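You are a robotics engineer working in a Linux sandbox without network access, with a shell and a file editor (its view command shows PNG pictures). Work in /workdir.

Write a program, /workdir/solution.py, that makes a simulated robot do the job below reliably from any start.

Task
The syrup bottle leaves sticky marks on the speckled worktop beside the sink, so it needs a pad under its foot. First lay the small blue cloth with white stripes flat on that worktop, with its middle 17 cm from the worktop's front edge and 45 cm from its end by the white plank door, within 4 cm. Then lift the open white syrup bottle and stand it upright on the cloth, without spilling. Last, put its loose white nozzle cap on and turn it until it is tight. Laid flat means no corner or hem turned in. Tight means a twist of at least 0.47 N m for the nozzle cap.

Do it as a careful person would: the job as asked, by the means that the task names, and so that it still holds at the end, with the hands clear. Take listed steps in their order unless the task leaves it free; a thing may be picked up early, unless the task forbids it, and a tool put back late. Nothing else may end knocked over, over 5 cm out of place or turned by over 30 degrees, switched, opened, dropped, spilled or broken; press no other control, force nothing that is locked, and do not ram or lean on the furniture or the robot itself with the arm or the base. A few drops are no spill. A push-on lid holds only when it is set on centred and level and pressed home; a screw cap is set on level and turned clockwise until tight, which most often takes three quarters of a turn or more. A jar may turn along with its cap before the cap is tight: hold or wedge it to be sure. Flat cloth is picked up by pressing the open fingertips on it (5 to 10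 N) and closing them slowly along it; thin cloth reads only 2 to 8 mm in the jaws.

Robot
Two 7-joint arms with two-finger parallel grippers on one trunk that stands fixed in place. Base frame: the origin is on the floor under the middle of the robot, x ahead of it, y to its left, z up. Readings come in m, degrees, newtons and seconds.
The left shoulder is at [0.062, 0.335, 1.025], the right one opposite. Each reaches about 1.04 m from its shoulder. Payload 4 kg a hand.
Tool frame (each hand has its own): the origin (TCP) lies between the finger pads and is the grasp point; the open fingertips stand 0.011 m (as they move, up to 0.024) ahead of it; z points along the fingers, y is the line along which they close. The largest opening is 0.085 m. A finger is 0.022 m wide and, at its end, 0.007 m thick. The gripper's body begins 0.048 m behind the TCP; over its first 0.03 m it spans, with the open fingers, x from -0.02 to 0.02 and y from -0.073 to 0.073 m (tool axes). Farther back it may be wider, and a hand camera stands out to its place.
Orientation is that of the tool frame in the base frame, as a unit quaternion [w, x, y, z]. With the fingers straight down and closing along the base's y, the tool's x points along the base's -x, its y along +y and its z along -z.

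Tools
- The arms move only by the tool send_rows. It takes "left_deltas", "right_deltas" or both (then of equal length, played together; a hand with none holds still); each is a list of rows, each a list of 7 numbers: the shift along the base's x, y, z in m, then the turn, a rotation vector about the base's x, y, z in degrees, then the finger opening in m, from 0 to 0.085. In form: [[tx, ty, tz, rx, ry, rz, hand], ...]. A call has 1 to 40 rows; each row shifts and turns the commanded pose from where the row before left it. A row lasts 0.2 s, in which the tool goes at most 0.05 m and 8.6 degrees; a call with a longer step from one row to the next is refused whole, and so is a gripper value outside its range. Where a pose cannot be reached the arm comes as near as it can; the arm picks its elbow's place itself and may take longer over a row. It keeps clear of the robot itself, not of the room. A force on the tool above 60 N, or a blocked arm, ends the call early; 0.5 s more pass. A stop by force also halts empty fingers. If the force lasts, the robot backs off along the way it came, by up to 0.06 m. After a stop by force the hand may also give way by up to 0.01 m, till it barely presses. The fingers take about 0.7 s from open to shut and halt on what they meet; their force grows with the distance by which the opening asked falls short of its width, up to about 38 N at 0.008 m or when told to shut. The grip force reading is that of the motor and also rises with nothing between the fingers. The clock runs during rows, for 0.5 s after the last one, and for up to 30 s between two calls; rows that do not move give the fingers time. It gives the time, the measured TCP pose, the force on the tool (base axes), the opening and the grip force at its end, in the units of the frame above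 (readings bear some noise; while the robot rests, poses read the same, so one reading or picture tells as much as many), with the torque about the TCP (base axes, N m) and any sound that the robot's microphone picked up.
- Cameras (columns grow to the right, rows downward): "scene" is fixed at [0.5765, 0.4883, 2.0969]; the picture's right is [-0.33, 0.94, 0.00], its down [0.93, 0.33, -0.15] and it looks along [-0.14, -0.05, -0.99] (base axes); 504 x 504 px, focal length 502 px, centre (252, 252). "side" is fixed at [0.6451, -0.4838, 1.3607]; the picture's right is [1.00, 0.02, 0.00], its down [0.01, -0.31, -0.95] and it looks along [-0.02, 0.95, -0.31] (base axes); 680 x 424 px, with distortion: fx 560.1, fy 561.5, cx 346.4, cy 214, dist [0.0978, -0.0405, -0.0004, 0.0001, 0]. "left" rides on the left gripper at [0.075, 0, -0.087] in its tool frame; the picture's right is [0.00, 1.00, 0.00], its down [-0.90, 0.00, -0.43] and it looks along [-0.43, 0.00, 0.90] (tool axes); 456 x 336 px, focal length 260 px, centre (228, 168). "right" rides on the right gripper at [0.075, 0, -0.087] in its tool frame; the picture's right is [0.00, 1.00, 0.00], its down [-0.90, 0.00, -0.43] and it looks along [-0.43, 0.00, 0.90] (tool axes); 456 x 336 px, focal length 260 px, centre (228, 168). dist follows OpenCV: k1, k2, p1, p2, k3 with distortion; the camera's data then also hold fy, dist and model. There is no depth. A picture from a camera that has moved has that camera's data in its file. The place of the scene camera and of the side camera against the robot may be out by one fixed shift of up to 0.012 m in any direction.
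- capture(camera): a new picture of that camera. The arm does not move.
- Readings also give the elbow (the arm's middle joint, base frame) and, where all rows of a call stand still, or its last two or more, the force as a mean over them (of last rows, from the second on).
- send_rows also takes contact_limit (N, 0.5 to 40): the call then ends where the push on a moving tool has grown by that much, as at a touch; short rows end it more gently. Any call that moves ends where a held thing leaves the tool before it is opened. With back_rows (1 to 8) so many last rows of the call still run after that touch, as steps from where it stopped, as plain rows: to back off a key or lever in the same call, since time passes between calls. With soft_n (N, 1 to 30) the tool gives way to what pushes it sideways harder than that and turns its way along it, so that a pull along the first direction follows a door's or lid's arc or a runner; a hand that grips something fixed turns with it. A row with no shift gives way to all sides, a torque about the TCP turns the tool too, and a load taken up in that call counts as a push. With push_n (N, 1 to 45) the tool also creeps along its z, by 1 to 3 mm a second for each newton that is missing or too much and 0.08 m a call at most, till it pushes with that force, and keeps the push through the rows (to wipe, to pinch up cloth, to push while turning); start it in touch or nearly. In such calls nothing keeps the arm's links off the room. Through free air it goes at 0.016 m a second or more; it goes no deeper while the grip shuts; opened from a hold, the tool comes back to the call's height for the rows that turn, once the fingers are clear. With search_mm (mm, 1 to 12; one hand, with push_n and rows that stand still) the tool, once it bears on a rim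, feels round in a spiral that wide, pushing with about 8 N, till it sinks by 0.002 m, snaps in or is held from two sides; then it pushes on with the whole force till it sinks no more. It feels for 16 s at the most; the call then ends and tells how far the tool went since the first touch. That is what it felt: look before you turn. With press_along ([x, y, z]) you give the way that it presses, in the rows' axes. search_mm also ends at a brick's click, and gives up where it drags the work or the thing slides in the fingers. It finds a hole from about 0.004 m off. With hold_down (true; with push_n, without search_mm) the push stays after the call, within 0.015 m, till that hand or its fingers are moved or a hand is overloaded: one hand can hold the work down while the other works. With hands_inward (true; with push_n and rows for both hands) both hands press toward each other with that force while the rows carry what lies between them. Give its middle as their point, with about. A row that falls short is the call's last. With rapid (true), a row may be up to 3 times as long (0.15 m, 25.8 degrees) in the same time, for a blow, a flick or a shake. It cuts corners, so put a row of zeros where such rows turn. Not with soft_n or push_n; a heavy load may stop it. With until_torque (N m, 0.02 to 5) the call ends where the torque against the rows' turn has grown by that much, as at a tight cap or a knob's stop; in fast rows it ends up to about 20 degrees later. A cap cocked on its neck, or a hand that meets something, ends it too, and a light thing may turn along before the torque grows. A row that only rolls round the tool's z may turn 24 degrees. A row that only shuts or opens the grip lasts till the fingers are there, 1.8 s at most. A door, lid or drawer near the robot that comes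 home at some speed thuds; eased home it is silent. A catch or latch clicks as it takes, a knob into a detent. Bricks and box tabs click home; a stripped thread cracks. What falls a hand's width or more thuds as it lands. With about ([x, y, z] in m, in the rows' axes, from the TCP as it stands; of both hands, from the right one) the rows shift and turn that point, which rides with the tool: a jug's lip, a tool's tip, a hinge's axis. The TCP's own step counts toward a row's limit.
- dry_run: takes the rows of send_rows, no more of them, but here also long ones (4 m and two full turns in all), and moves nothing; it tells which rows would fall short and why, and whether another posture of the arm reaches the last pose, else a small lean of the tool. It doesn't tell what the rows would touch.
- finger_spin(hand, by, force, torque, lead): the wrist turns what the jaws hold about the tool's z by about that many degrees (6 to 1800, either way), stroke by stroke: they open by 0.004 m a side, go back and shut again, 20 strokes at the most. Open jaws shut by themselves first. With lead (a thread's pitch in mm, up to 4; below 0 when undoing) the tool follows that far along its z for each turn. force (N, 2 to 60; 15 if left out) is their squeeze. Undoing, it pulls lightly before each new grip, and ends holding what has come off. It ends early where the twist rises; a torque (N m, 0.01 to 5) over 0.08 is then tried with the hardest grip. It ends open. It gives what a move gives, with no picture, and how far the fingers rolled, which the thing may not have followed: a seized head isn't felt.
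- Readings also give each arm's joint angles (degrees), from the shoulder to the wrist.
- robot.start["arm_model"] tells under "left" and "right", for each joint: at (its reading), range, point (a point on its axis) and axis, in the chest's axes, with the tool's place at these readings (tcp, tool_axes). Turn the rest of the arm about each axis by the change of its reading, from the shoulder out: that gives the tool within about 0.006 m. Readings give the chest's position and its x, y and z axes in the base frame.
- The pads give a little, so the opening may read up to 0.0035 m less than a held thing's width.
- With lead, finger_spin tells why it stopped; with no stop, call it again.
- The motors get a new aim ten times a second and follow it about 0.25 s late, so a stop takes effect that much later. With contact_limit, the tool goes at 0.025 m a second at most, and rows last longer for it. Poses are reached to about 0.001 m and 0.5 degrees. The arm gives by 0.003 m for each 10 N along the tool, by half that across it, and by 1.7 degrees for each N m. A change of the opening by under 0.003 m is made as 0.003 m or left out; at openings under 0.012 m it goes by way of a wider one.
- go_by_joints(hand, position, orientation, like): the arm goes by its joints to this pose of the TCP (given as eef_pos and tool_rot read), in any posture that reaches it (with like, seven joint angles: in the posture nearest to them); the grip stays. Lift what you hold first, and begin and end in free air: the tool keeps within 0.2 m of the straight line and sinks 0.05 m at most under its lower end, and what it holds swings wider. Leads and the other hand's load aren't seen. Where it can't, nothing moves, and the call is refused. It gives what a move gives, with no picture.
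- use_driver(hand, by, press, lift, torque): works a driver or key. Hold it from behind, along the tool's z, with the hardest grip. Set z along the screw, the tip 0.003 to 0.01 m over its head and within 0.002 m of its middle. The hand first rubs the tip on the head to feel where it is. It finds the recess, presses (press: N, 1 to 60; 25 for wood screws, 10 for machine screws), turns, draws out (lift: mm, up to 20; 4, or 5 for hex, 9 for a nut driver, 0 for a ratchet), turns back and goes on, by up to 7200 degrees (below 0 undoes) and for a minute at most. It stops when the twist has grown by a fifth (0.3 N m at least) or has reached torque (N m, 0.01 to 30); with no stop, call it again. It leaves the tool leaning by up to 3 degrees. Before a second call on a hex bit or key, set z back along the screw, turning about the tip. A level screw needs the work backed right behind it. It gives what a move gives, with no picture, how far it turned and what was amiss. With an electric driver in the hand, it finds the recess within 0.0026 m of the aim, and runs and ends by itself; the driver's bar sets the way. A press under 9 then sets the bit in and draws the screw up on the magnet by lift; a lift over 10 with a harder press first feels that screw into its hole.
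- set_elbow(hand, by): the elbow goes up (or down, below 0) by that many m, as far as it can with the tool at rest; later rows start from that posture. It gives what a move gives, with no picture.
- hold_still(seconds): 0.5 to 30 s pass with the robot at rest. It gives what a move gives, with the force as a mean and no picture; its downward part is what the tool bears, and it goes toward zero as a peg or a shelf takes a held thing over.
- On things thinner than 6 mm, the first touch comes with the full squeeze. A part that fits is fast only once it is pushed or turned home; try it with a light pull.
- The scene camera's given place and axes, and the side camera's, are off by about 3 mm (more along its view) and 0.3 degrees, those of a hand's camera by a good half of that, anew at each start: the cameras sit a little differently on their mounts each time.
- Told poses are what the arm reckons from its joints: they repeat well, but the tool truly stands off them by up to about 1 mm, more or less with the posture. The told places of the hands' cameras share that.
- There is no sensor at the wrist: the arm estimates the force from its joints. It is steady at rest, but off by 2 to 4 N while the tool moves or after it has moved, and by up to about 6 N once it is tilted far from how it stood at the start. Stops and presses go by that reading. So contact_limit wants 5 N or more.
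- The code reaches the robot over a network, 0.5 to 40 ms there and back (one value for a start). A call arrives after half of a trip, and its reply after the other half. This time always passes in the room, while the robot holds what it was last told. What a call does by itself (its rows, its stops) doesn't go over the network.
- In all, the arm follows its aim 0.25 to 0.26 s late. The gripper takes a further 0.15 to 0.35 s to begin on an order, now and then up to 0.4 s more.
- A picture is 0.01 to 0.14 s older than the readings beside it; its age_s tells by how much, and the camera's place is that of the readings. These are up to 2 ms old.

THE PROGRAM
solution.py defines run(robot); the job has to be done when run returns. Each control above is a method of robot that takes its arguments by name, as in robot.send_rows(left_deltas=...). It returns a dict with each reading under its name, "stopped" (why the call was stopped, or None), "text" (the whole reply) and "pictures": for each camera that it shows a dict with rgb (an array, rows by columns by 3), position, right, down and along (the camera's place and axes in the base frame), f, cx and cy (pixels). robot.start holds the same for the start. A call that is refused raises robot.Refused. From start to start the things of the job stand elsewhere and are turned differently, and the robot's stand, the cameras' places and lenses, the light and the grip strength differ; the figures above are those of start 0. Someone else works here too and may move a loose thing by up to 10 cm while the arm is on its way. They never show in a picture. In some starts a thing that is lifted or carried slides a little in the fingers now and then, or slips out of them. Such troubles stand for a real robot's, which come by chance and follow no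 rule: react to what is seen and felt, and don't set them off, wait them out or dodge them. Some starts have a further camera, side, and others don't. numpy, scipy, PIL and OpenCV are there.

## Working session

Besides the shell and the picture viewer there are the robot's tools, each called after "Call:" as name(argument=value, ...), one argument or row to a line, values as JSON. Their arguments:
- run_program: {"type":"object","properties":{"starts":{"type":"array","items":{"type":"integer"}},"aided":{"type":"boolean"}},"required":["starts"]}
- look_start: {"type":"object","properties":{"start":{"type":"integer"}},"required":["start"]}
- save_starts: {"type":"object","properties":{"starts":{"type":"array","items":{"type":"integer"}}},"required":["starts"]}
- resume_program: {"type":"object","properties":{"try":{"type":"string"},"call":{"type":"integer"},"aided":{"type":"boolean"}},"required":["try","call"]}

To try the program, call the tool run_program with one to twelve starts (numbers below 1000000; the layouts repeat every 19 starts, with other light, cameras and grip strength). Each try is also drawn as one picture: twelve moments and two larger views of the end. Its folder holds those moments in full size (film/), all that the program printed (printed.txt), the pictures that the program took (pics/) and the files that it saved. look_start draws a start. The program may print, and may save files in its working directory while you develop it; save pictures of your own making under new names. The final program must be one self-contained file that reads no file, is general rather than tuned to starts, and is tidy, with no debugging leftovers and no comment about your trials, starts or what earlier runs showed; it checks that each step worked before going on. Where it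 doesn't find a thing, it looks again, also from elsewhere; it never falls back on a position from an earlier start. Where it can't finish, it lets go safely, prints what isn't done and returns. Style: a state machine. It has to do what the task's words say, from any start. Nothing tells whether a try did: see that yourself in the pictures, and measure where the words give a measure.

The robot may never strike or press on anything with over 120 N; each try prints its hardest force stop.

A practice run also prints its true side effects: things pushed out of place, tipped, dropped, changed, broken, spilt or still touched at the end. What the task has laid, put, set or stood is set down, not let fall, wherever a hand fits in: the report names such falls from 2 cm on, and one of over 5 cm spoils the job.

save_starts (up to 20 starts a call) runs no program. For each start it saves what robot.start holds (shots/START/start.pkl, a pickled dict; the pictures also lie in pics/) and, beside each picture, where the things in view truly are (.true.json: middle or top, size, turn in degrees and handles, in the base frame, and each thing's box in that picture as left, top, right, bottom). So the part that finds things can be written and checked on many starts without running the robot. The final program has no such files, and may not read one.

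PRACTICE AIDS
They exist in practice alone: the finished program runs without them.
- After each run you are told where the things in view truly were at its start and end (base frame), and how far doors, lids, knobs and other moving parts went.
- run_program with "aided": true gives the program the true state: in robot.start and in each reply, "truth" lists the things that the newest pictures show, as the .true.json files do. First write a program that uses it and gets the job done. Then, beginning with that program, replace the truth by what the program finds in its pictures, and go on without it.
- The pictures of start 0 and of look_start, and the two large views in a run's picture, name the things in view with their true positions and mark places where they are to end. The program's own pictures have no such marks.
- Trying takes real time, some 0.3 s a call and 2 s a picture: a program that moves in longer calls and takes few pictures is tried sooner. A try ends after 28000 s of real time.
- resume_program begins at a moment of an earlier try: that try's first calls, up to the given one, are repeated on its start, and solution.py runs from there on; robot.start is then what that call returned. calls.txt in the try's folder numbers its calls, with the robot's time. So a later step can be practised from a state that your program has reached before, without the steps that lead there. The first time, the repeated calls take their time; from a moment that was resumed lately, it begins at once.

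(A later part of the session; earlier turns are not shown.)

View /tmp/m.png

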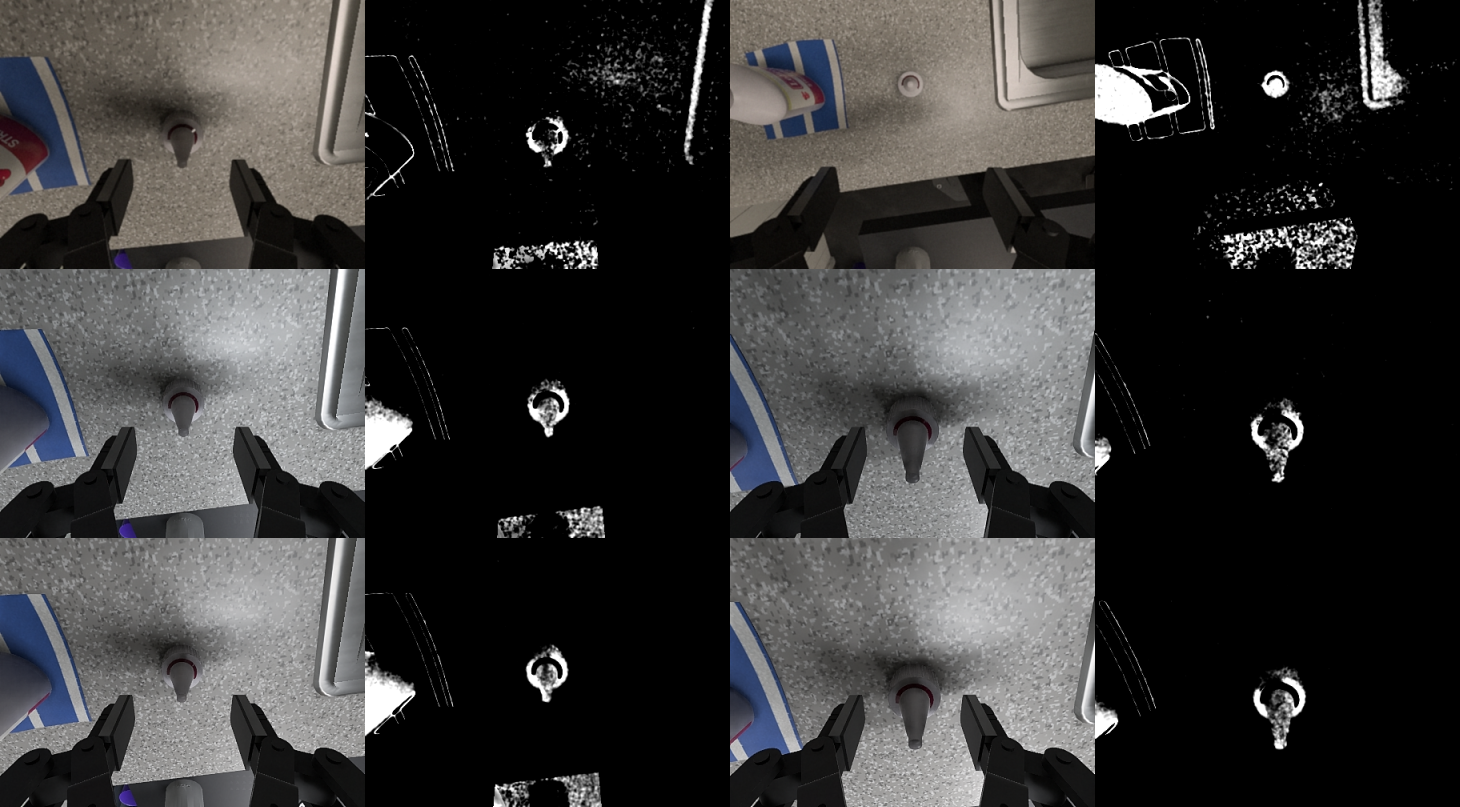

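```bash
cd /workdir/dev && ls && cat build.sh && cat p1_head.py && cat p2_vision.py
```

```text
brief.sh
build.sh
core.py
e1.py
e2.py
e3.py
e4.py
e5.py
e6.py
e7.py
exp_twist.py
hook.py
lib0.py
lib1.py
logs.py
mont.py
moved.py
old
p1_head.py
p2_vision.py
p3_arm.py
p4_plan.py
p5_job.py
quiet.py
t1.py
t2.py
t3.py
t4.py
t5.py
t6.py
t7.py
t8.py
vis.py
x_capslip.py
x_drop.py
#!/bin/bash
cd /workdir/dev
cat p1_head.py p2_vision.py p3_arm.py p4_plan.py p5_job.py > core.py
if [ "$1" = final ]; then cp core.py ../solution.py; else cat core.py hook.py $@ > ../solution.py; fi
python3 -m py_compile ../solution.py && rm -rf ../__pycache__
"""Lay the cloth, stand the syrup bottle on it and screw the nozzle cap on.

The left hand finds the things with its own camera and moves them; the right
hand holds the bottle while the cap is turned. Lengths are in m, angles in
degrees, places in the base frame.
"""
from collections import Counter, namedtuple
from enum import Enum, auto

import cv2
import numpy as np
from scipy.spatial.transform import Rotation

# The job.
PAD_FROM_FRONT = 0.17
PAD_FROM_END = 0.45
PAD_TOLERANCE = 0.04
TIGHT_TWIST = 0.47

# The things.
USUAL_WORKTOP_HEIGHT = 0.9
WORKTOP_DEPTH = 0.6
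WORKTOP_LENGTH = 0.72
CLOTH_SIDE = 0.125
CLOTH_THICKNESS = 0.001
BOTTLE_HEIGHT = 0.146
BOTTLE_HALF_AXES = np.array([0.0425, 0.0265])
SHOULDER_HEIGHT = 0.103
NECK_RADIUS = 0.0135
NECK_LENGTH = 0.0155
CAP_RADIUS = 0.017
CAP_WIDTH = 2 * CAP_RADIUS
CAP_HEIGHT = 0.06
SKIRT_HEIGHT = 0.02
ARC_RADIUS = 0.011
SEATING_DEPTH = 0.013
THREAD_PITCH_MM = 4
# A toppled cap rests on its skirt's edge and its nozzle's tip.
TOPPLED_SKIRT_HEIGHT = 0.0195

# The gripper.
WIDE_OPEN = 0.085
AJAR = 0.06
SHUT = 0.0
FINGER_WIDTH = 0.022
CLEARANCE = 0.01


def unit(heading):
    return np.array([np.cos(np.radians(heading)), np.sin(np.radians(heading))])


def heading_of(vector):
    return float(np.degrees(np.arctan2(vector[1], vector[0])))


def turned(points, angle):
    c, s = unit(angle)
    return np.asarray(points) @ np.array([[c, s], [-s, c]])


def wrapped(angle, period):
    return (angle + period / 2) % period - period / 2


def distance(a, b):
    return float(np.linalg.norm(np.subtract(a, b)))


def at(xy, z):
    return np.array([xy[0], xy[1], z])


def attitude(heading, tilt=0.0, roll=0.0):
    """Tool axes with the fingers tilted from straight down towards heading, the camera on the outer side."""
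    return Rotation.from_euler("ZYX", [heading, -tilt, 180 + roll], degrees=True).as_matrix()


def finger_reach(opening):
    """How far the fingertips stand ahead of the TCP at this opening."""
    return float(np.interp(opening, [0.0, 0.03, 0.04, 0.06, 0.085], [0.0245, 0.0237, 0.023, 0.019, 0.011]))


def fingertips_at(xy, z, heading, tilt, opening):
    """Where the TCP stands when the fingertips are over xy with their lowest edge at the height z."""
    tips = at(xy, z + FINGER_WIDTH / 2 * abs(np.sin(np.radians(tilt))))
    return tips - finger_reach(opening) * attitude(heading, tilt)[:, 2]


# ---------------------------------------------------------------- vision

Cloth = namedtuple("Cloth", "middle yaw whole flat")
Bottle = namedtuple("Bottle", "middle yaw capped", defaults=[False])
# The middle of the skirt and, for a toppled cap, the heading from its nozzle to its skirt.
Cap = namedtuple("Cap", "middle lying", defaults=[None])

CIRCLE = unit(np.arange(0, 360, 5)).T


def blurred(image, sigma):
    return cv2.GaussianBlur(image.astype(np.float32), (0, 0), sigma)


def ramp(values, low, high):
    return np.clip((values - low) / (high - low), 0, 1).astype(np.float32)


def mean_under(kernel, plan):
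    return cv2.filter2D(plan.astype(np.float32), -1, kernel / kernel.sum(), borderType=cv2.BORDER_CONSTANT)


class Grid:
    """A square raster on a level plane; rows run along x, columns along y."""

    def __init__(self, middle, half_side, cell):
        self.cell = cell
        self.half = int(round(half_side / cell))
        self.middle = np.array(middle[:2], float)
        steps = np.arange(-self.half, self.half + 1) * cell
        self.xy = self.middle + np.stack(np.meshgrid(steps, steps, indexing="ij"), -1)

    def place(self, row, column):
        return self.middle + (np.array([row, column], float).T - self.half) * self.cell

    def ring_mean(self, plan, inner, outer):
        """The mean of plan over a ring about each cell."""
        steps = np.arange(-int(outer / self.cell) - 2, int(outer / self.cell) + 3) * self.cell
        radius = np.hypot(*np.meshgrid(steps, steps))
        kernel = ramp(radius - outer, self.cell / 2, -self.cell / 2)
        if inner > 0:
            kernel *= ramp(radius - inner, -self.cell / 2, self.cell / 2)
        return mean_under(kernel, plan)

    def peak(self, score, within=np.inf):
        """The place and height of the highest score within a distance of the middle."""
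        score = np.where(np.linalg.norm(self.xy - self.middle, axis=-1) < within, score, -np.inf)
        row, column = np.unravel_index(np.argmax(score), score.shape)
        return self.place(row, column), float(score[row, column])

    def peaks(self, score, least, apart, count=4):
        """The places of the highest scores, the best first."""
        score, found = score.copy(), []
        while len(found) < count and score.max() > least:
            found.append(self.peak(score)[0])
            score[np.linalg.norm(self.xy - found[-1], axis=-1) < apart] = -np.inf
        return found


class View:
    """A hand camera's picture, its colours taken relative to the grey of the worktop."""

    def __init__(self, picture, tool_position, tool_axes, opening, mount_error):
        self.origin = np.array(picture["position"], float) + tool_axes @ mount_error
        self.axes = np.array([picture["right"], picture["down"], picture["along"]], float)
        self.focal, self.centre = picture["f"], np.array([picture["cx"], picture["cy"]]) - 0.5
        rgb = np.asarray(picture["rgb"], np.float32)
        self.clear = self._beside_fingers(rgb.shape[:2], tool_position, tool_axes, opening)
        self.unhidden = np.ones_like(self.clear)

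        green = rgb[..., 1]
        lit = (self.clear > 0) & (green > 0.5 * np.percentile(green, 75))
        self.light = green / np.median(green[lit])
        colour = np.log(blurred(rgb, 1.0) + 8)
        red, blue = colour[..., 0] - colour[..., 1], colour[..., 2] - colour[..., 1]
        red, blue = red - np.median(red[lit]), blue - np.median(blue[lit])
        self.red = ramp(red, 0.05, 0.45)
        self.blue = np.minimum(blue, -red) * ramp(blurred(self.light, 1.0), 0.1, 0.2) * self.clear
        # The white plastic is a shade more violet than the worktop, its sheen and the steel sink.
        self.plastic = (ramp(blue + red, 0.015, 0.04) * ramp(blue - red, -0.04, -0.005) * ramp(red, -0.05, -0.02)
                        * ramp(blurred(self.light, 1.0), 0.15, 0.3) * self.clear)

    def _beside_fingers(self, shape, tool_position, tool_axes, opening):
        clear = np.ones(shape, np.float32)
        inner, tip = opening / 2, finger_reach(opening)
        pad = [(x, inner + y, tip + z) for x in (-0.013, 0.013) for y in (-0.002, 0.012) for z in (0.002, -0.04)]
        link = [(x, y, z) for x in (-0.021, 0.021)
                for y, z in ((inner - 0.003, tip - 0.03), (inner + 0.022, tip - 0.03), (0.075, -0.05), (0.02, -0.06))]
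        for side in (-1, 1):
            for part in (pad, link):
                pixels = self.project(tool_position + np.array(part) * [1, side, 1] @ tool_axes.T)
                cv2.fillConvexPoly(clear, cv2.convexHull(pixels.astype(np.int32)), 0.0)
        return clear

    def hide(self, bottle, floor):
        """Leave the bottle out of the search for other things."""
        if bottle is not None:
            oval = bottle.middle + turned(CIRCLE * (BOTTLE_HALF_AXES + 0.002), bottle.yaw)
            neck = bottle.middle + CIRCLE * (CAP_RADIUS + 0.002)
            levels = ((oval, 0.0), (oval, SHOULDER_HEIGHT), (neck, BOTTLE_HEIGHT))
            pixels = self.project(np.array([at(xy, floor + z) for outline, z in levels for xy in outline]))
            cv2.fillConvexPoly(self.unhidden, cv2.convexHull(np.clip(pixels, -5000, 5000).astype(np.int32)), 0.0)
        self.plastic *= self.unhidden
        return self

    def project(self, points):
        local = (points - self.origin) @ self.axes.T
        return (self.centre + self.focal * local[..., :2] / np.maximum(local[..., 2:], 1e-3)).astype(np.float32)

    def sample(self, image, xy, z):
        """The picture's values at an array of places on the level plane z; 0 outside the picture."""
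        points = np.concatenate([xy, np.full(xy.shape[:-1] + (1,), z)], -1)
        return cv2.remap(image, self.project(points), None, cv2.INTER_LINEAR)


class Worktop:
    """The worktop, by its height and the corner where its front edge meets its end by the door."""

    def __init__(self, corner, inward, height):
        self.corner, self.height = corner, height
        self.axes = np.array([unit(inward), unit(inward - 90)])

    def place(self, from_front, from_end):
        return self.corner + np.array([from_front, from_end]) @ self.axes

    def holds(self, xy):
        local = (xy - self.corner) @ self.axes.T
        return np.all((local > 0) & (local < [WORKTOP_DEPTH, WORKTOP_LENGTH]), axis=-1)

    def gap_to_walls(self, points):
        """The least distance from the points to the walls behind the worktop and at its end."""
        from_front, from_end = self.axes @ (points[:, :2] - self.corner).T
        return min(WORKTOP_DEPTH - from_front.max(), from_end.min())

    def grid(self, cell):
        return Grid(self.place(WORKTOP_DEPTH / 2, WORKTOP_LENGTH / 2), 0.42, cell)


def find_height(first, second):
    """The height at which the speckle agrees in two views from the same attitude, or None."""
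    grid = Grid((first.origin + second.origin) / 2 + 0.2 * first.axes[2], 0.15, 0.002)
    speckles = [np.clip(blurred(view.light, 0.8) - blurred(view.light, 2.5), -0.05, 0.05)
                * cv2.erode(view.clear, np.ones((9, 9))) for view in (first, second)]

    def agreement(z):
        a, b = first.sample(speckles[0], grid.xy, z), second.sample(speckles[1], grid.xy, z)
        return (a * b).sum() / (np.sqrt((a * a).sum() * (b * b).sum()) + 1e-9)

    height = max(USUAL_WORKTOP_HEIGHT + np.arange(-0.1, 0.1, 0.001), key=agreement)
    return float(height) if agreement(height) > 0.3 else None


def find_worktop(views, height):
    """Fit the front edge and the end as two square lines between bright worktop and the dark beyond."""
    grid = Grid(np.mean([view.origin for view in views], axis=0), 0.55, 0.003)
    points = []
    for view in views:
        light = blurred(np.log(np.maximum(view.sample(view.light, grid.xy, height), 0) + 0.15), 1.0)
        clear = cv2.erode(view.sample(view.clear, grid.xy, height), np.ones((9, 9))) > 0.99
        slope = np.stack(np.gradient(light), -1)
        steep = clear & (np.linalg.norm(slope, axis=-1) > 0.04)
        points.append(np.hstack([grid.xy[steep], slope[steep]]))
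    points = np.vstack(points)

    def best_line(inward):
        """The outermost long step up in brightness along inward: its offset and strength."""
        bins = np.arange(-1.5, 1.5, 0.002)
        steps = np.histogram(points[:, :2] @ unit(inward), bins, weights=points[:, 2:] @ unit(inward))[0]
        steps = np.convolve(steps, [1, 2, 3, 2, 1], "same") / 3 * grid.cell
        return bins[np.argmax(steps)] + 0.001, steps.max()

    inward = max(np.arange(-20, 20.1, 0.25), key=lambda a: best_line(a)[1] + best_line(a - 90)[1])
    (front, front_strength), (end, end_strength) = best_line(inward), best_line(inward - 90)
    if min(front_strength, end_strength) < 0.06:
        return None
    return Worktop(front * unit(inward) + end * unit(inward - 90), inward, height)


def find_cloth(view, worktop):
    """The blue patch on the worktop, or None."""
    grid = worktop.grid(0.0015)
    blue = view.sample(view.blue, grid.xy, worktop.height) * worktop.holds(grid.xy)
    count, labels = cv2.connectedComponents(cv2.dilate((blue > 0.15).astype(np.uint8), np.ones((27, 27), np.uint8)))
    areas = np.bincount(labels[blue > 0.15], minlength=count) * grid.cell ** 2
    if areas.max() < 0.1 * CLOTH_SIDE ** 2:
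        return None
    # The thin hem beyond the outer stripe shows only faintly.
    faint = (blue > 0.035) & (blue > 0.4 * cv2.dilate(blue, np.ones((5, 5))))
    hull = cv2.convexHull(grid.xy[faint & (labels == areas.argmax())].astype(np.float32))
    box = cv2.minAreaRect(hull)
    middle, corners = np.array(box[0]), cv2.boxPoints(box).astype(float)
    around = middle + (hull.reshape(1, -1, 2) - middle) * 1.1
    whole = view.sample(view.clear, around, worktop.height).min() > 0.99
    in_sight = view.sample(view.unhidden, (middle + 0.85 * (corners - middle))[None], worktop.height)[0] > 0.5
    corner_gaps = np.array([-cv2.pointPolygonTest(hull, tuple(corner), True) for corner in corners])
    flat = min(box[1]) > 0.82 * CLOTH_SIDE and np.all(corner_gaps[in_sight] < 0.027)
    return Cloth(middle, box[2], bool(whole), bool(flat))


def shows_cloth(view, cloth, floor):
    """Whether the blue in a close view lies just where the cloth is thought to be."""
    grid = Grid(cloth.middle, 0.12, 0.003)
    blue = view.sample(view.blue, grid.xy, floor) > 0.15
    beyond_hem = np.abs(turned(grid.xy - cloth.middle, -cloth.yaw)).max(axis=-1) - CLOTH_SIDE / 2
    inside = (beyond_hem < -0.005) & (view.sample(view.clear, grid.xy, floor) > 0.99)
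    return blue[inside].sum() > 0.5 * inside.sum() and blue[beyond_hem > 0.015].sum() < 0.05 * inside.sum()


def shows_cap(view, cap, floor):
    """Whether a close view shows plastic where the cap's skirt is thought to be."""
    return view.sample(view.plastic, Grid(cap.middle, 0.01, 0.001).xy, floor + SKIRT_HEIGHT).mean() > 0.35


def spot(views, worktop, likeness, height, apart):
    """The places on the worktop where the views agree best on a thing, the best first."""
    grid = worktop.grid(0.003)
    total = weight = 0.0
    for view in views:
        seen = grid.ring_mean(view.sample(view.clear, grid.xy, worktop.height + height), 0, 0.02) ** 2
        total, weight = total + seen * likeness(view, grid, worktop.height), weight + seen
    return grid.peaks(total / np.maximum(weight, 0.7) * worktop.holds(grid.xy), 0.2, apart)


def bottle_likeness(view, grid, floor):
    """High where a patch of plastic as large as the shoulder shows, the more so about a dark mouth."""
    shoulder = grid.ring_mean(view.sample(view.plastic, grid.xy, floor + SHOULDER_HEIGHT), 0.012, 0.03)
    light = view.sample(view.light + 1 - view.clear, grid.xy, floor + BOTTLE_HEIGHT)
    mouth = ramp(grid.ring_mean(light, 0.014, 0.022) - grid.ring_mean(light, 0, 0.01), 0, 0.6)
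    return shoulder * (1 + mouth) / 2


def cap_likeness(view, grid, floor):
    """High where a lone patch of plastic as large as the cap shows."""
    plastic = view.sample(view.plastic, grid.xy, floor + SKIRT_HEIGHT)
    return grid.ring_mean(plastic, 0, CAP_RADIUS) - 2 * grid.ring_mean(plastic, 0.026, 0.045)


def fit_mouth(view, near, top, within):
    """The middle of the bottle's dark mouth seen from above, or None."""
    grid = Grid(near, within + 0.03, 0.001)
    light = view.sample(view.light + 1 - view.clear, grid.xy, top)
    inside, around = grid.ring_mean(light, 0, 0.011), grid.ring_mean(light, 0.0125, 0.02)
    plastic = grid.ring_mean(view.sample(view.plastic, grid.xy, top), 0.014, 0.02)
    middle, strength = grid.peak((around - inside) / (around + 0.1) * plastic, within)
    if strength < 0.2:
        return None
    grid = Grid(middle, 0.02, 0.0002)
    light = np.sqrt(view.sample(view.light, grid.xy, top))
    rim = grid.ring_mean(light, NECK_RADIUS - 0.001, NECK_RADIUS + 0.0003)
    return grid.peak(rim - grid.ring_mean(light, NECK_RADIUS - 0.0028, NECK_RADIUS - 0.0015), 0.005)[0]


def fit_arc(view, near, top, within, least):
    """The middle of the cap's top seen from above, by the dark red arc on the white plastic, or None."""
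    grid = Grid(near, within + 0.03, 0.0005)
    inner, outer = ARC_RADIUS - 0.0008, ARC_RADIUS + 0.0008

    def arc(grid):
        light = np.log(np.maximum(view.sample(view.light + 1 - view.clear, grid.xy, top), 0) + 0.1)
        dark_red = view.sample(view.red, grid.xy, top) - light
        beside = np.maximum(grid.ring_mean(dark_red, outer + 0.001, outer + 0.003),
                            grid.ring_mean(dark_red, inner - 0.003, inner - 0.001))
        return grid.ring_mean(dark_red, inner, outer) - beside

    plastic = view.sample(view.plastic, grid.xy, top)
    white = np.minimum(grid.ring_mean(plastic, 0, 0.008), grid.ring_mean(plastic, 0.0135, CAP_RADIUS - 0.0005))
    middle, strength = grid.peak(white * arc(grid), within)
    if strength < least:
        return None
    grid = Grid(middle, 0.02, 0.0002)
    return grid.peak(arc(grid), 0.003)[0]


def fit_oval(view, middle, floor, capped):
    """The upright bottle about this middle, by its oval shoulder, or None."""
    if middle is None:
        return None
    yaws = np.arange(-90, 90, 1.0)

    def on_oval(image, growth):
        ovals = np.array([turned(CIRCLE * (BOTTLE_HALF_AXES + growth), yaw) for yaw in yaws])
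        return view.sample(image, middle + ovals, floor + SHOULDER_HEIGHT)

    seen = on_oval(view.clear, 0.004)
    plastic = np.mean([on_oval(view.plastic, -gap) - on_oval(view.plastic, gap) for gap in (0.002, 0.004)], axis=0)
    edge = np.minimum(np.abs(on_oval(view.light, -0.001) - on_oval(view.light, 0.001)), 0.25)
    fit = ((plastic + 2 * edge) * seen).mean(axis=1)
    return Bottle(middle, float(yaws[fit.argmax()]), capped) if fit.max() > 0.3 else None


def fit_open_bottle(view, near, floor, within):
    return fit_oval(view, fit_mouth(view, near, floor + BOTTLE_HEIGHT, within), floor, False)


def fit_capped_bottle(view, near, floor, within):
    top = floor + BOTTLE_HEIGHT - SEATING_DEPTH + SKIRT_HEIGHT
    return fit_oval(view, fit_arc(view, near, top, within, 0.27), floor, True)


def fit_standing_cap(view, near, floor, within):
    middle = fit_arc(view, near, floor + SKIRT_HEIGHT, within, 0.15)
    return None if middle is None else Cap(middle)


def fit_toppled_cap(view, near, floor, within):
    """The cap on its side seen from above, by the outline of its skirt and nozzle, or None."""
    grid = Grid(near, within + 0.06, 0.001)
    plastic = view.sample(view.plastic, grid.xy, floor + CAP_RADIUS)
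    offsets = Grid((0, 0), 0.056, grid.cell).xy

    def fit(heading):
        along, across = np.moveaxis(turned(offsets, -heading), -1, 0)
        skirt = ramp(np.maximum(np.abs(along + 0.002) - 0.011, np.abs(across) - CAP_RADIUS), 0.0005, -0.0005)
        cone = np.abs(across) - np.interp(along, [-0.047, -0.013], [0.003, 0.0095])
        nozzle = ramp(np.maximum(np.abs(along + 0.03) - 0.017, cone), 0.0005, -0.0005)
        whole = np.maximum(skirt, nozzle)
        border = cv2.dilate(whole, cv2.getStructuringElement(cv2.MORPH_ELLIPSE, (13, 13))) - whole
        inside = np.sqrt(np.maximum(mean_under(skirt, plastic) * mean_under(nozzle, plastic), 0))
        middle, strength = grid.peak(inside - mean_under(border, plastic), within)
        return strength, heading, middle

    rough = max(map(fit, range(0, 360, 20)))[1]
    strength, heading, middle = max(map(fit, range(rough - 12, rough + 13, 3)))
    return Cap(middle, float(heading)) if strength > 0.55 else None


def fit_cap(view, near, floor, within):
    return fit_standing_cap(view, near, floor, within) or fit_toppled_cap(view, near, floor, within)
```

```bash
cd /workdir/dev && cat p3_arm.py && cat p4_plan.py
```

```text
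# ---------------------------------------------------------------- arms

class Setback(Exception):
    """A step did not work out; the job goes on from a fresh look."""


class GiveUp(Exception):
    """The job cannot be finished."""


class Rig:
    """The robot and its newest readings."""

    def __init__(self, robot):
        self.robot = robot
        self.reading = robot.start

    def call(self, control, **arguments):
        try:
            self.reading = getattr(self.robot, control)(**arguments)
        except self.robot.Refused as refusal:
            raise Setback(f"{control} was refused: {refusal}")
        return self.reading


class Arm:
    """One arm with its gripper and camera."""

    ROWS_A_CALL = 40
    TOUCH = 5.0

    def __init__(self, rig, side):
        self.rig, self.side = rig, side
        self.asked_opening = WIDE_OPEN
        self.mount_error = np.zeros(3)
        self.safe_height = self.position[2]
        start = rig.reading
        model = start["arm_model"][side]
        shoulder, elbow, wrist = (np.array(model["point"][joint]) for joint in (1, 3, 5))
        self.shoulder = np.array(start["chest position"]) + shoulder @ np.array(start["chest axes"])
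        self.span = distance(shoulder, elbow) + distance(elbow, wrist)
        self.hand_length = distance(wrist, model["tcp"])
        self.camera = self.axes.T @ (np.array(start["pictures"][side]["position"]) - self.position)

    def _read(self, name):
        return self.rig.reading[f"{self.side}_{name}"]

    @property
    def position(self):
        return np.array(self._read("eef_pos"))

    @property
    def axes(self):
        return Rotation.from_quat(np.roll(self._read("tool_rot"), -1)).as_matrix()

    @property
    def angles(self):
        """Heading, tilt and roll."""
        heading, pitch, roll = Rotation.from_matrix(self.axes).as_euler("ZYX", degrees=True)
        return np.array([self.in_range(heading), -pitch, wrapped(roll - 180, 360)])

    @property
    def joints(self):
        return list(self._read("joint angles"))

    @property
    def opening(self):
        return self._read("gripper_width")

    @property
    def twist(self):
        """The torque on the tool about the upright."""
        return self._read("ft_torque")[2]

    @staticmethod
    def in_range(heading):
        """The same heading, counted so that no turn leads through the place where the wrist runs out of turn."""
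        return wrapped(heading - 10, 360) + 10

    def grips(self, width):
        return self.asked_opening == SHUT and abs(self.opening - width) < 0.003

    def outward(self, xy):
        """The heading from the shoulder to a place."""
        return heading_of(xy[:2] - self.shoulder[:2])

    def reaches(self, position, heading, tilt):
        wrist = position - self.hand_length * attitude(heading, tilt)[:, 2]
        return 0.38 * self.span < distance(wrist, self.shoulder) < 0.955 * self.span

    def tilt_to_reach(self, position, heading, tilt):
        """The tilt nearest to the given one with which the hand reaches a pose."""
        tilts = (tilt + more for more in (0, 10, -10, 20, -20, 30, -30, 40))
        return next((t for t in tilts if self.reaches(position, heading, t)), tilt)

    def look(self):
        picture = self.rig.robot.capture(camera=self.side)["pictures"][self.side]
        return View(picture, self.position, self.axes, self.opening, self.mount_error)

    def send(self, rows, **options):
        """Play the rows; returns why they were stopped, or None."""
        for first in range(0, len(rows), self.ROWS_A_CALL):
            part = np.array(rows[first:first + self.ROWS_A_CALL], float).tolist()
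            stopped = self.rig.call("send_rows", **{f"{self.side}_deltas": part}, **options)["stopped"]
            if stopped:
                return stopped
        return None

    def _rows_to(self, position, heading, tilt, step, gently):
        start, axes = self.angles, self.axes
        turn = np.zeros(3) if heading is None else np.array([self.in_range(heading), tilt, 0.0]) - start
        shift = position - self.position
        count = max(np.linalg.norm(shift) / step, np.linalg.norm(turn) / (4.0 if gently else 6.0))
        shares = np.linspace(0, 1, int(count * (1.5 if gently else 1.0)) + 2)
        if gently:
            shares = shares ** 2 * (3 - 2 * shares)
        rows = []
        for before, share in zip(shares, shares[1:]):
            new_axes = attitude(*(start + share * turn))
            rotation = Rotation.from_matrix(new_axes @ axes.T).as_rotvec(degrees=True)
            rows.append([*(shift * (share - before)), *rotation, self.asked_opening])
            axes = new_axes
        return rows

    def move(self, position, heading=None, tilt=0.0, opening=None, step=0.04, gently=False, **options):
        """Go straight to a pose through free air; without a heading the attitude stays."""
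        if opening is not None:
            self.asked_opening = opening
        stopped = self.send(self._rows_to(position, heading, tilt, step, gently), **options)
        if stopped or distance(self.position, position) > 0.008:
            raise Setback(f"the {self.side} hand did not get through: {stopped or 'out of reach'}")

    def move_by_joints(self, position, axes, posture):
        orientation = np.roll(Rotation.from_matrix(axes).as_quat(), 1).tolist()
        reply = self.rig.call("go_by_joints", hand=self.side, position=position.tolist(), orientation=orientation,
                              like=posture)
        if distance(self.position, position) > 0.02:
            raise Setback(f"the {self.side} hand did not get through: {reply['stopped']}")

    def settle(self, position, heading):
        """Take out what is left of the error at a pose that matters."""
        if distance(self.position, position) > 0.0004:
            self.move(position, heading)

    def rise(self, z=None, step=0.02):
        """Go straight up to the height z, or to the height that is clear of all things."""
        position = at(self.position, z or self.safe_height)
        if self.position[2] < position[2] - 0.002:
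            heading, tilt, _ = self.angles
            self.move(position, heading, self.tilt_to_reach(position, heading, tilt), step=step)

    def travel(self, position, heading, tilt=0.0, opening=None):
        """Go to a pose by a way that passes over all things."""
        if distance(self.position[:2], position[:2]) > 0.015:
            self.rise()
            if position[2] < self.safe_height - 0.002:
                above = at(position, self.safe_height)
                self.move(above, heading, self.tilt_to_reach(above, heading, tilt), opening)
        self.move(position, heading, tilt, opening)

    def feel_down(self, expected, beyond):
        """Sink slowly till something is met, at most so far beyond the expected height; tells whether it was.

        The force reading wavers, so a touch above the expected height counts only once it repeats.
        """
        for _ in range(6):
            start = self.position[2]
            rows = self._rows_to(at(self.position, expected - beyond), None, 0.0, 0.004, False)
            if not self.send(rows, contact_limit=self.TOUCH):
                return False
            if self.position[2] < expected + 0.0015 or start - self.position[2] < 0.001:
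                break
        return True

    def stay(self, rows=3, **options):
        return self.send([[0, 0, 0, 0, 0, 0, self.asked_opening]] * rows, **options)

    def set_opening(self, opening):
        self.asked_opening = opening
        self.stay(1)

    def close_on(self, width):
        """Shut on a thing of this width, slowly for the last of the way; tells whether it is held."""
        gaps = [gap for gap in (0.016, 0.012, 0.008, 0.004, 0.0) if width + gap < self.opening + 0.002]
        self.send([[0, 0, 0, 0, 0, 0, width + gap] for gap in gaps])
        self.set_opening(SHUT)
        return self.grips(width)

    def spin(self, degrees, **options):
        """Turn what the fingers hold, stroke by stroke; returns how far they rolled."""
        reply = self.rig.call("finger_spin", hand=self.side, by=float(degrees), **options)
        self.asked_opening = SHUT if self._read("grasp_force") > 5 else self.opening
        return abs(reply["fingers rolled"])

    def let_go(self):
        """Open a little, go up clear of all things and open fully."""
        self.set_opening(AJAR)
        self.rise()
        self.set_opening(WIDE_OPEN)


# ---------------------------------------------------------------- room to move

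Slide = namedtuple("Slide", "touch shift heading tilt")


def box_points(x_range, y_range):
    xs, ys = (np.linspace(low, high, int((high - low) / 0.012) + 2) for low, high in (x_range, y_range))
    return np.stack(np.meshgrid(xs, ys), -1).reshape(-1, 2)


def hand_points(position, heading, tilt):
    """Points all over the half open gripper, its camera and the wrist."""
    tip, wide = finger_reach(AJAR), AJAR / 2
    boxes = [((-0.011, 0.011), (-wide - 0.01, wide + 0.01), (tip, -0.015)),
             ((-0.02, 0.02), (-wide - 0.03, wide + 0.03), (-0.02, -0.05, -0.08)),
             ((-0.038, 0.038), (-0.038, 0.038), (-0.085, -0.12, -0.16, -0.2, -0.24, -0.28)),
             ((0.03, 0.095), (-0.02, 0.02), (-0.068, -0.105)),
             ((-0.065, -0.03), (-0.018, 0.018), (-0.11, -0.15))]
    points = [(x, y, z) for x_range, y_range, levels in boxes for x, y in box_points(x_range, y_range) for z in levels]
    return position + np.array(points) @ attitude(heading, tilt).T


def cloth_points(cloth):
    half = CLOTH_SIDE / 2 + 0.002
    return cloth.middle + turned(box_points((-half, half), (-half, half)), cloth.yaw)


def swept(points, shift):
    """The ground that the points pass over in a level shift."""
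    shares = np.linspace(0, 1, int(np.linalg.norm(shift) / 0.01) + 2)
    return np.vstack([np.atleast_2d(points)[:, :2] + share * shift for share in shares])


def gap_to_place(points, place):
    return float(np.min(np.linalg.norm(points[:, :2] - place, axis=1), initial=np.inf))


def gap_to_bottle(points, bottle):
    """The least level distance from the points to the bottle's oval."""
    local = turned(np.atleast_2d(points)[:, :2] - bottle.middle, -bottle.yaw) + 1e-9
    radius = np.linalg.norm(local, axis=1)
    return float(np.min(radius - radius / np.linalg.norm(local / BOTTLE_HALF_AXES, axis=1), initial=np.inf))


# ---------------------------------------------------------------- the scene

class Scene:
    """What is known of the worktop and the things on it, found with one hand's camera."""

    # Poses of that hand (position, heading, tilt) from which its camera overlooks the worktop.
    LOOKOUTS = (((0.42, 0.60, 1.26), 90, 28), ((0.45, 0.42, 1.26), 0, 35), ((0.36, 0.30, 1.26), 0, 35))
    OTHER_LOOKOUTS = (((0.36, 0.56, 1.26), 0, 35), ((0.55, 0.55, 1.24), 40, 40), ((0.52, 0.33, 1.24), -10, 35))
    SEARCH_RADIUS = 0.11

    def __init__(self, arm):
        self.arm = arm
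        self.overview = []
        self.worktop = self.cloth = self.bottle = self.cap = None
        self.cap_may_be_on = False

    @property
    def floor(self):
        return self.worktop.height

    @property
    def goal(self):
        return self.worktop.place(PAD_FROM_FRONT, PAD_FROM_END)

    def cloth_is_in_place(self):
        return distance(self.cloth.middle, self.goal) < 0.55 * PAD_TOLERANCE

    def bottle_is_on_cloth(self):
        return distance(self.bottle.middle, self.cloth.middle) < 0.018

    def set_worktop(self, worktop):
        self.worktop = worktop
        self.arm.safe_height = self.floor + BOTTLE_HEIGHT + 0.07

    def expect_cap_on(self):
        self.cap_may_be_on = True
        self.arm.safe_height = self.floor + BOTTLE_HEIGHT + CAP_HEIGHT + 0.03

    # ---- looking

    def views_from(self, lookouts):
        self.arm.rise()
        views = []
        for position, heading, tilt in lookouts:
            self.arm.move(np.array(position), heading, tilt)
            views.append(self.arm.look())
        return views

    def pose_to_look_down(self, xy, height, heading=None):
        """The pose that has the camera straight above a place, the hand tilted as far as its reach asks."""
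        heading = self.arm.outward(xy) if heading is None else heading
        for tilt in (12, 20, 30, 40, 50, 60):
            position = at(xy, self.floor + height) - attitude(heading, tilt) @ self.arm.camera
            if self.arm.reaches(position, heading, tilt):
                break
        return position, heading, tilt

    def look_down(self, xy, height, heading=None):
        self.arm.travel(*self.pose_to_look_down(xy, height, heading))
        return self.arm.look()

    def measure_worktop(self):
        self.overview = self.views_from(self.LOOKOUTS)
        height = find_height(*self.overview[1:])
        worktop = height and find_worktop(self.overview, height)
        if not worktop:
            self.overview += self.views_from(self.OTHER_LOOKOUTS)
            height = height or find_height(self.overview[1], self.overview[3])
            worktop = height and find_worktop(self.overview, height)
        if not worktop:
            raise GiveUp("the worktop's edges are not to be seen")
        self.set_worktop(worktop)

    def guesses(self, thing, spot_in):
        """Places to look for a thing: where it was seen last, then what ever wider looks suggest."""
        yield from spot_in(self.overview) if thing is None else [thing.middle]
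        for lookouts in (self.LOOKOUTS, self.OTHER_LOOKOUTS):
            yield from spot_in(self.views_from(lookouts))

    def spot_cloth(self, views):
        found = [cloth for cloth in (find_cloth(view, self.worktop) for view in views) if cloth]
        return [cloth.middle for cloth in sorted(found, key=lambda cloth: not cloth.whole)[:1]]

    def spot_bottle(self, views):
        return spot(views, self.worktop, bottle_likeness, SHOULDER_HEIGHT, 0.07)

    def spot_cap(self, views):
        views = [view.hide(self.bottle, self.floor) for view in views]
        beside_bottle = [self.bottle.middle + 0.07 * unit(self.bottle.yaw + side) for side in (90, -90)]
        return spot(views, self.worktop, cap_likeness, SKIRT_HEIGHT, 0.04) + beside_bottle

    def locate_cloth(self):
        for guess in self.guesses(self.cloth, self.spot_cloth):
            whole = None
            for height in (0.34, 0.37, 0.32, 0.4):
                cloth = find_cloth(self.look_down(guess, height).hide(self.bottle, self.floor), self.worktop)
                if cloth is None:
                    break
                if cloth.whole and distance(cloth.middle, guess) < 0.04:
                    whole = cloth
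                    if cloth.flat:
                        break
                guess = cloth.middle
            if whole:
                self.cloth = whole
                return
        raise GiveUp("the cloth is not to be seen")

    def locate_bottle(self, heading=None):
        capped = self.cap_may_be_on and not self.arm.grips(CAP_WIDTH)
        for guess in self.guesses(self.bottle, self.spot_bottle):
            for _ in range(4):
                view = self.look_down(guess, BOTTLE_HEIGHT + (0.2 if capped else 0.17), heading)
                search = (view, guess, self.floor, self.SEARCH_RADIUS)
                bottle = (capped and fit_capped_bottle(*search)) or fit_open_bottle(*search)
                if bottle is None:
                    break
                if distance(bottle.middle, guess) < 0.008:
                    self.bottle = bottle
                    return
                guess = bottle.middle
        raise GiveUp("the bottle is not to be seen standing")

    def locate_cap(self):
        for guess in self.guesses(self.cap, self.spot_cap):
            for _ in range(3):
                view = self.look_down(guess, 0.31).hide(self.bottle, self.floor)
                cap = fit_cap(view, guess, self.floor, self.SEARCH_RADIUS)
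                if cap is None:
                    break
                if distance(cap.middle, guess) < 0.015:
                    self.cap = cap
                    return
                guess = cap.middle
        raise GiveUp("the cap is not to be seen")

    def true_camera(self):
        """Find how far the camera sits off its given place, by the bottle's mouth seen from two sides."""
        self.arm.mount_error = np.zeros(3)
        seen = []
        for turn in (80, -80):
            self.locate_bottle(self.arm.outward(self.bottle.middle) + turn)
            seen.append((self.bottle.middle, self.arm.axes[:2, :2]))
        (first, first_axes), (second, second_axes) = seen
        error = np.linalg.solve(first_axes - second_axes, second - first)
        if np.linalg.norm(error) > 0.008:
            raise Setback("the bottle has moved between two looks")
        self.arm.mount_error = at(error, 0.0)
        self.bottle = self.bottle._replace(middle=second + second_axes @ error)

    # ---- room

    def low_parts(self, position, heading, tilt):
        """The parts of the hand that could meet the bottle."""
        hand = hand_points(position, heading, tilt)
        return hand[hand[:, 2] < self.floor + BOTTLE_HEIGHT + CLEARANCE]

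    def has_room(self, position, heading, tilt):
        """Whether the hand reaches a pose and is clear of the bottle and the walls there."""
        return (self.arm.reaches(position, heading, tilt)
                and gap_to_bottle(self.low_parts(position, heading, tilt), self.bottle) > CLEARANCE
                and self.worktop.gap_to_walls(hand_points(position, heading, tilt)) > CLEARANCE)

    def places_near(self, xy):
        """Places on the front part of the worktop, the nearest first."""
        local = box_points((0.09, 0.38), (0.14, WORKTOP_LENGTH - 0.07))
        return sorted((self.worktop.place(*point) for point in local), key=lambda place: distance(place, xy))

    def cap_is_in_the_way(self, cap, margin=0.0):
        """Whether a cap there hinders standing the bottle on the cloth, or being taken afterwards."""
        way = swept(self.bottle.middle, self.goal - self.bottle.middle)
        return gap_to_place(way, cap) < 0.07 + margin or distance(cap, self.goal) < 0.12 + margin

    def places_for_cap(self):
        cloth_way = swept(cloth_points(self.cloth), self.goal - self.cloth.middle)
        return (place for place in self.places_near(self.cap.middle)
                if gap_to_place(cloth_way, place) > 0.06 and distance(place, self.bottle.middle) > 0.15
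                and not self.cap_is_in_the_way(place, 0.03))

    def places_for_bottle(self):
        start, cap = self.bottle.middle, self.cap.middle
        cloth_way = swept(cloth_points(self.cloth), self.goal - self.cloth.middle)
        return (place for place in self.places_near(start)
                if gap_to_place(cloth_way, place) > 0.08 and distance(place, cap) > 0.18
                and distance(place, start) > 0.04
                and gap_to_place(swept(start, place - start), cap) > min(distance(start, cap) - 0.002, 0.1))

    def slides(self):
        """Ways to draw the cloth to the goal by its leading half that keep clear of the bottle, the plainest first."""
        offsets = [np.zeros(2)] + [radius * unit(angle) for radius in (0.007, 0.014) for angle in range(0, 360, 45)]
        for offset in offsets:
            shift = self.goal + offset - self.cloth.middle
            if gap_to_bottle(swept(cloth_points(self.cloth), shift), self.bottle) < CLEARANCE:
                continue
            touch = self.cloth.middle + 0.033 * unit(heading_of(shift))
            outward = self.arm.outward(touch)
            square = outward + wrapped(heading_of(shift) - outward, 180)
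            for heading in (square, square - 25, square + 25):
                tilt = self.arm.tilt_to_reach(at(touch, self.floor + 0.1), heading, 0)
                pose = (fingertips_at(touch, self.floor, heading, tilt, AJAR), heading, tilt)
                if self.has_room(*pose) and gap_to_bottle(swept(self.low_parts(*pose), shift), self.bottle) > CLEARANCE:
                    yield Slide(touch, shift, heading, tilt)


def first(options, what):
    for option in options:
        return option
    raise GiveUp(f"there is no {what}")
```

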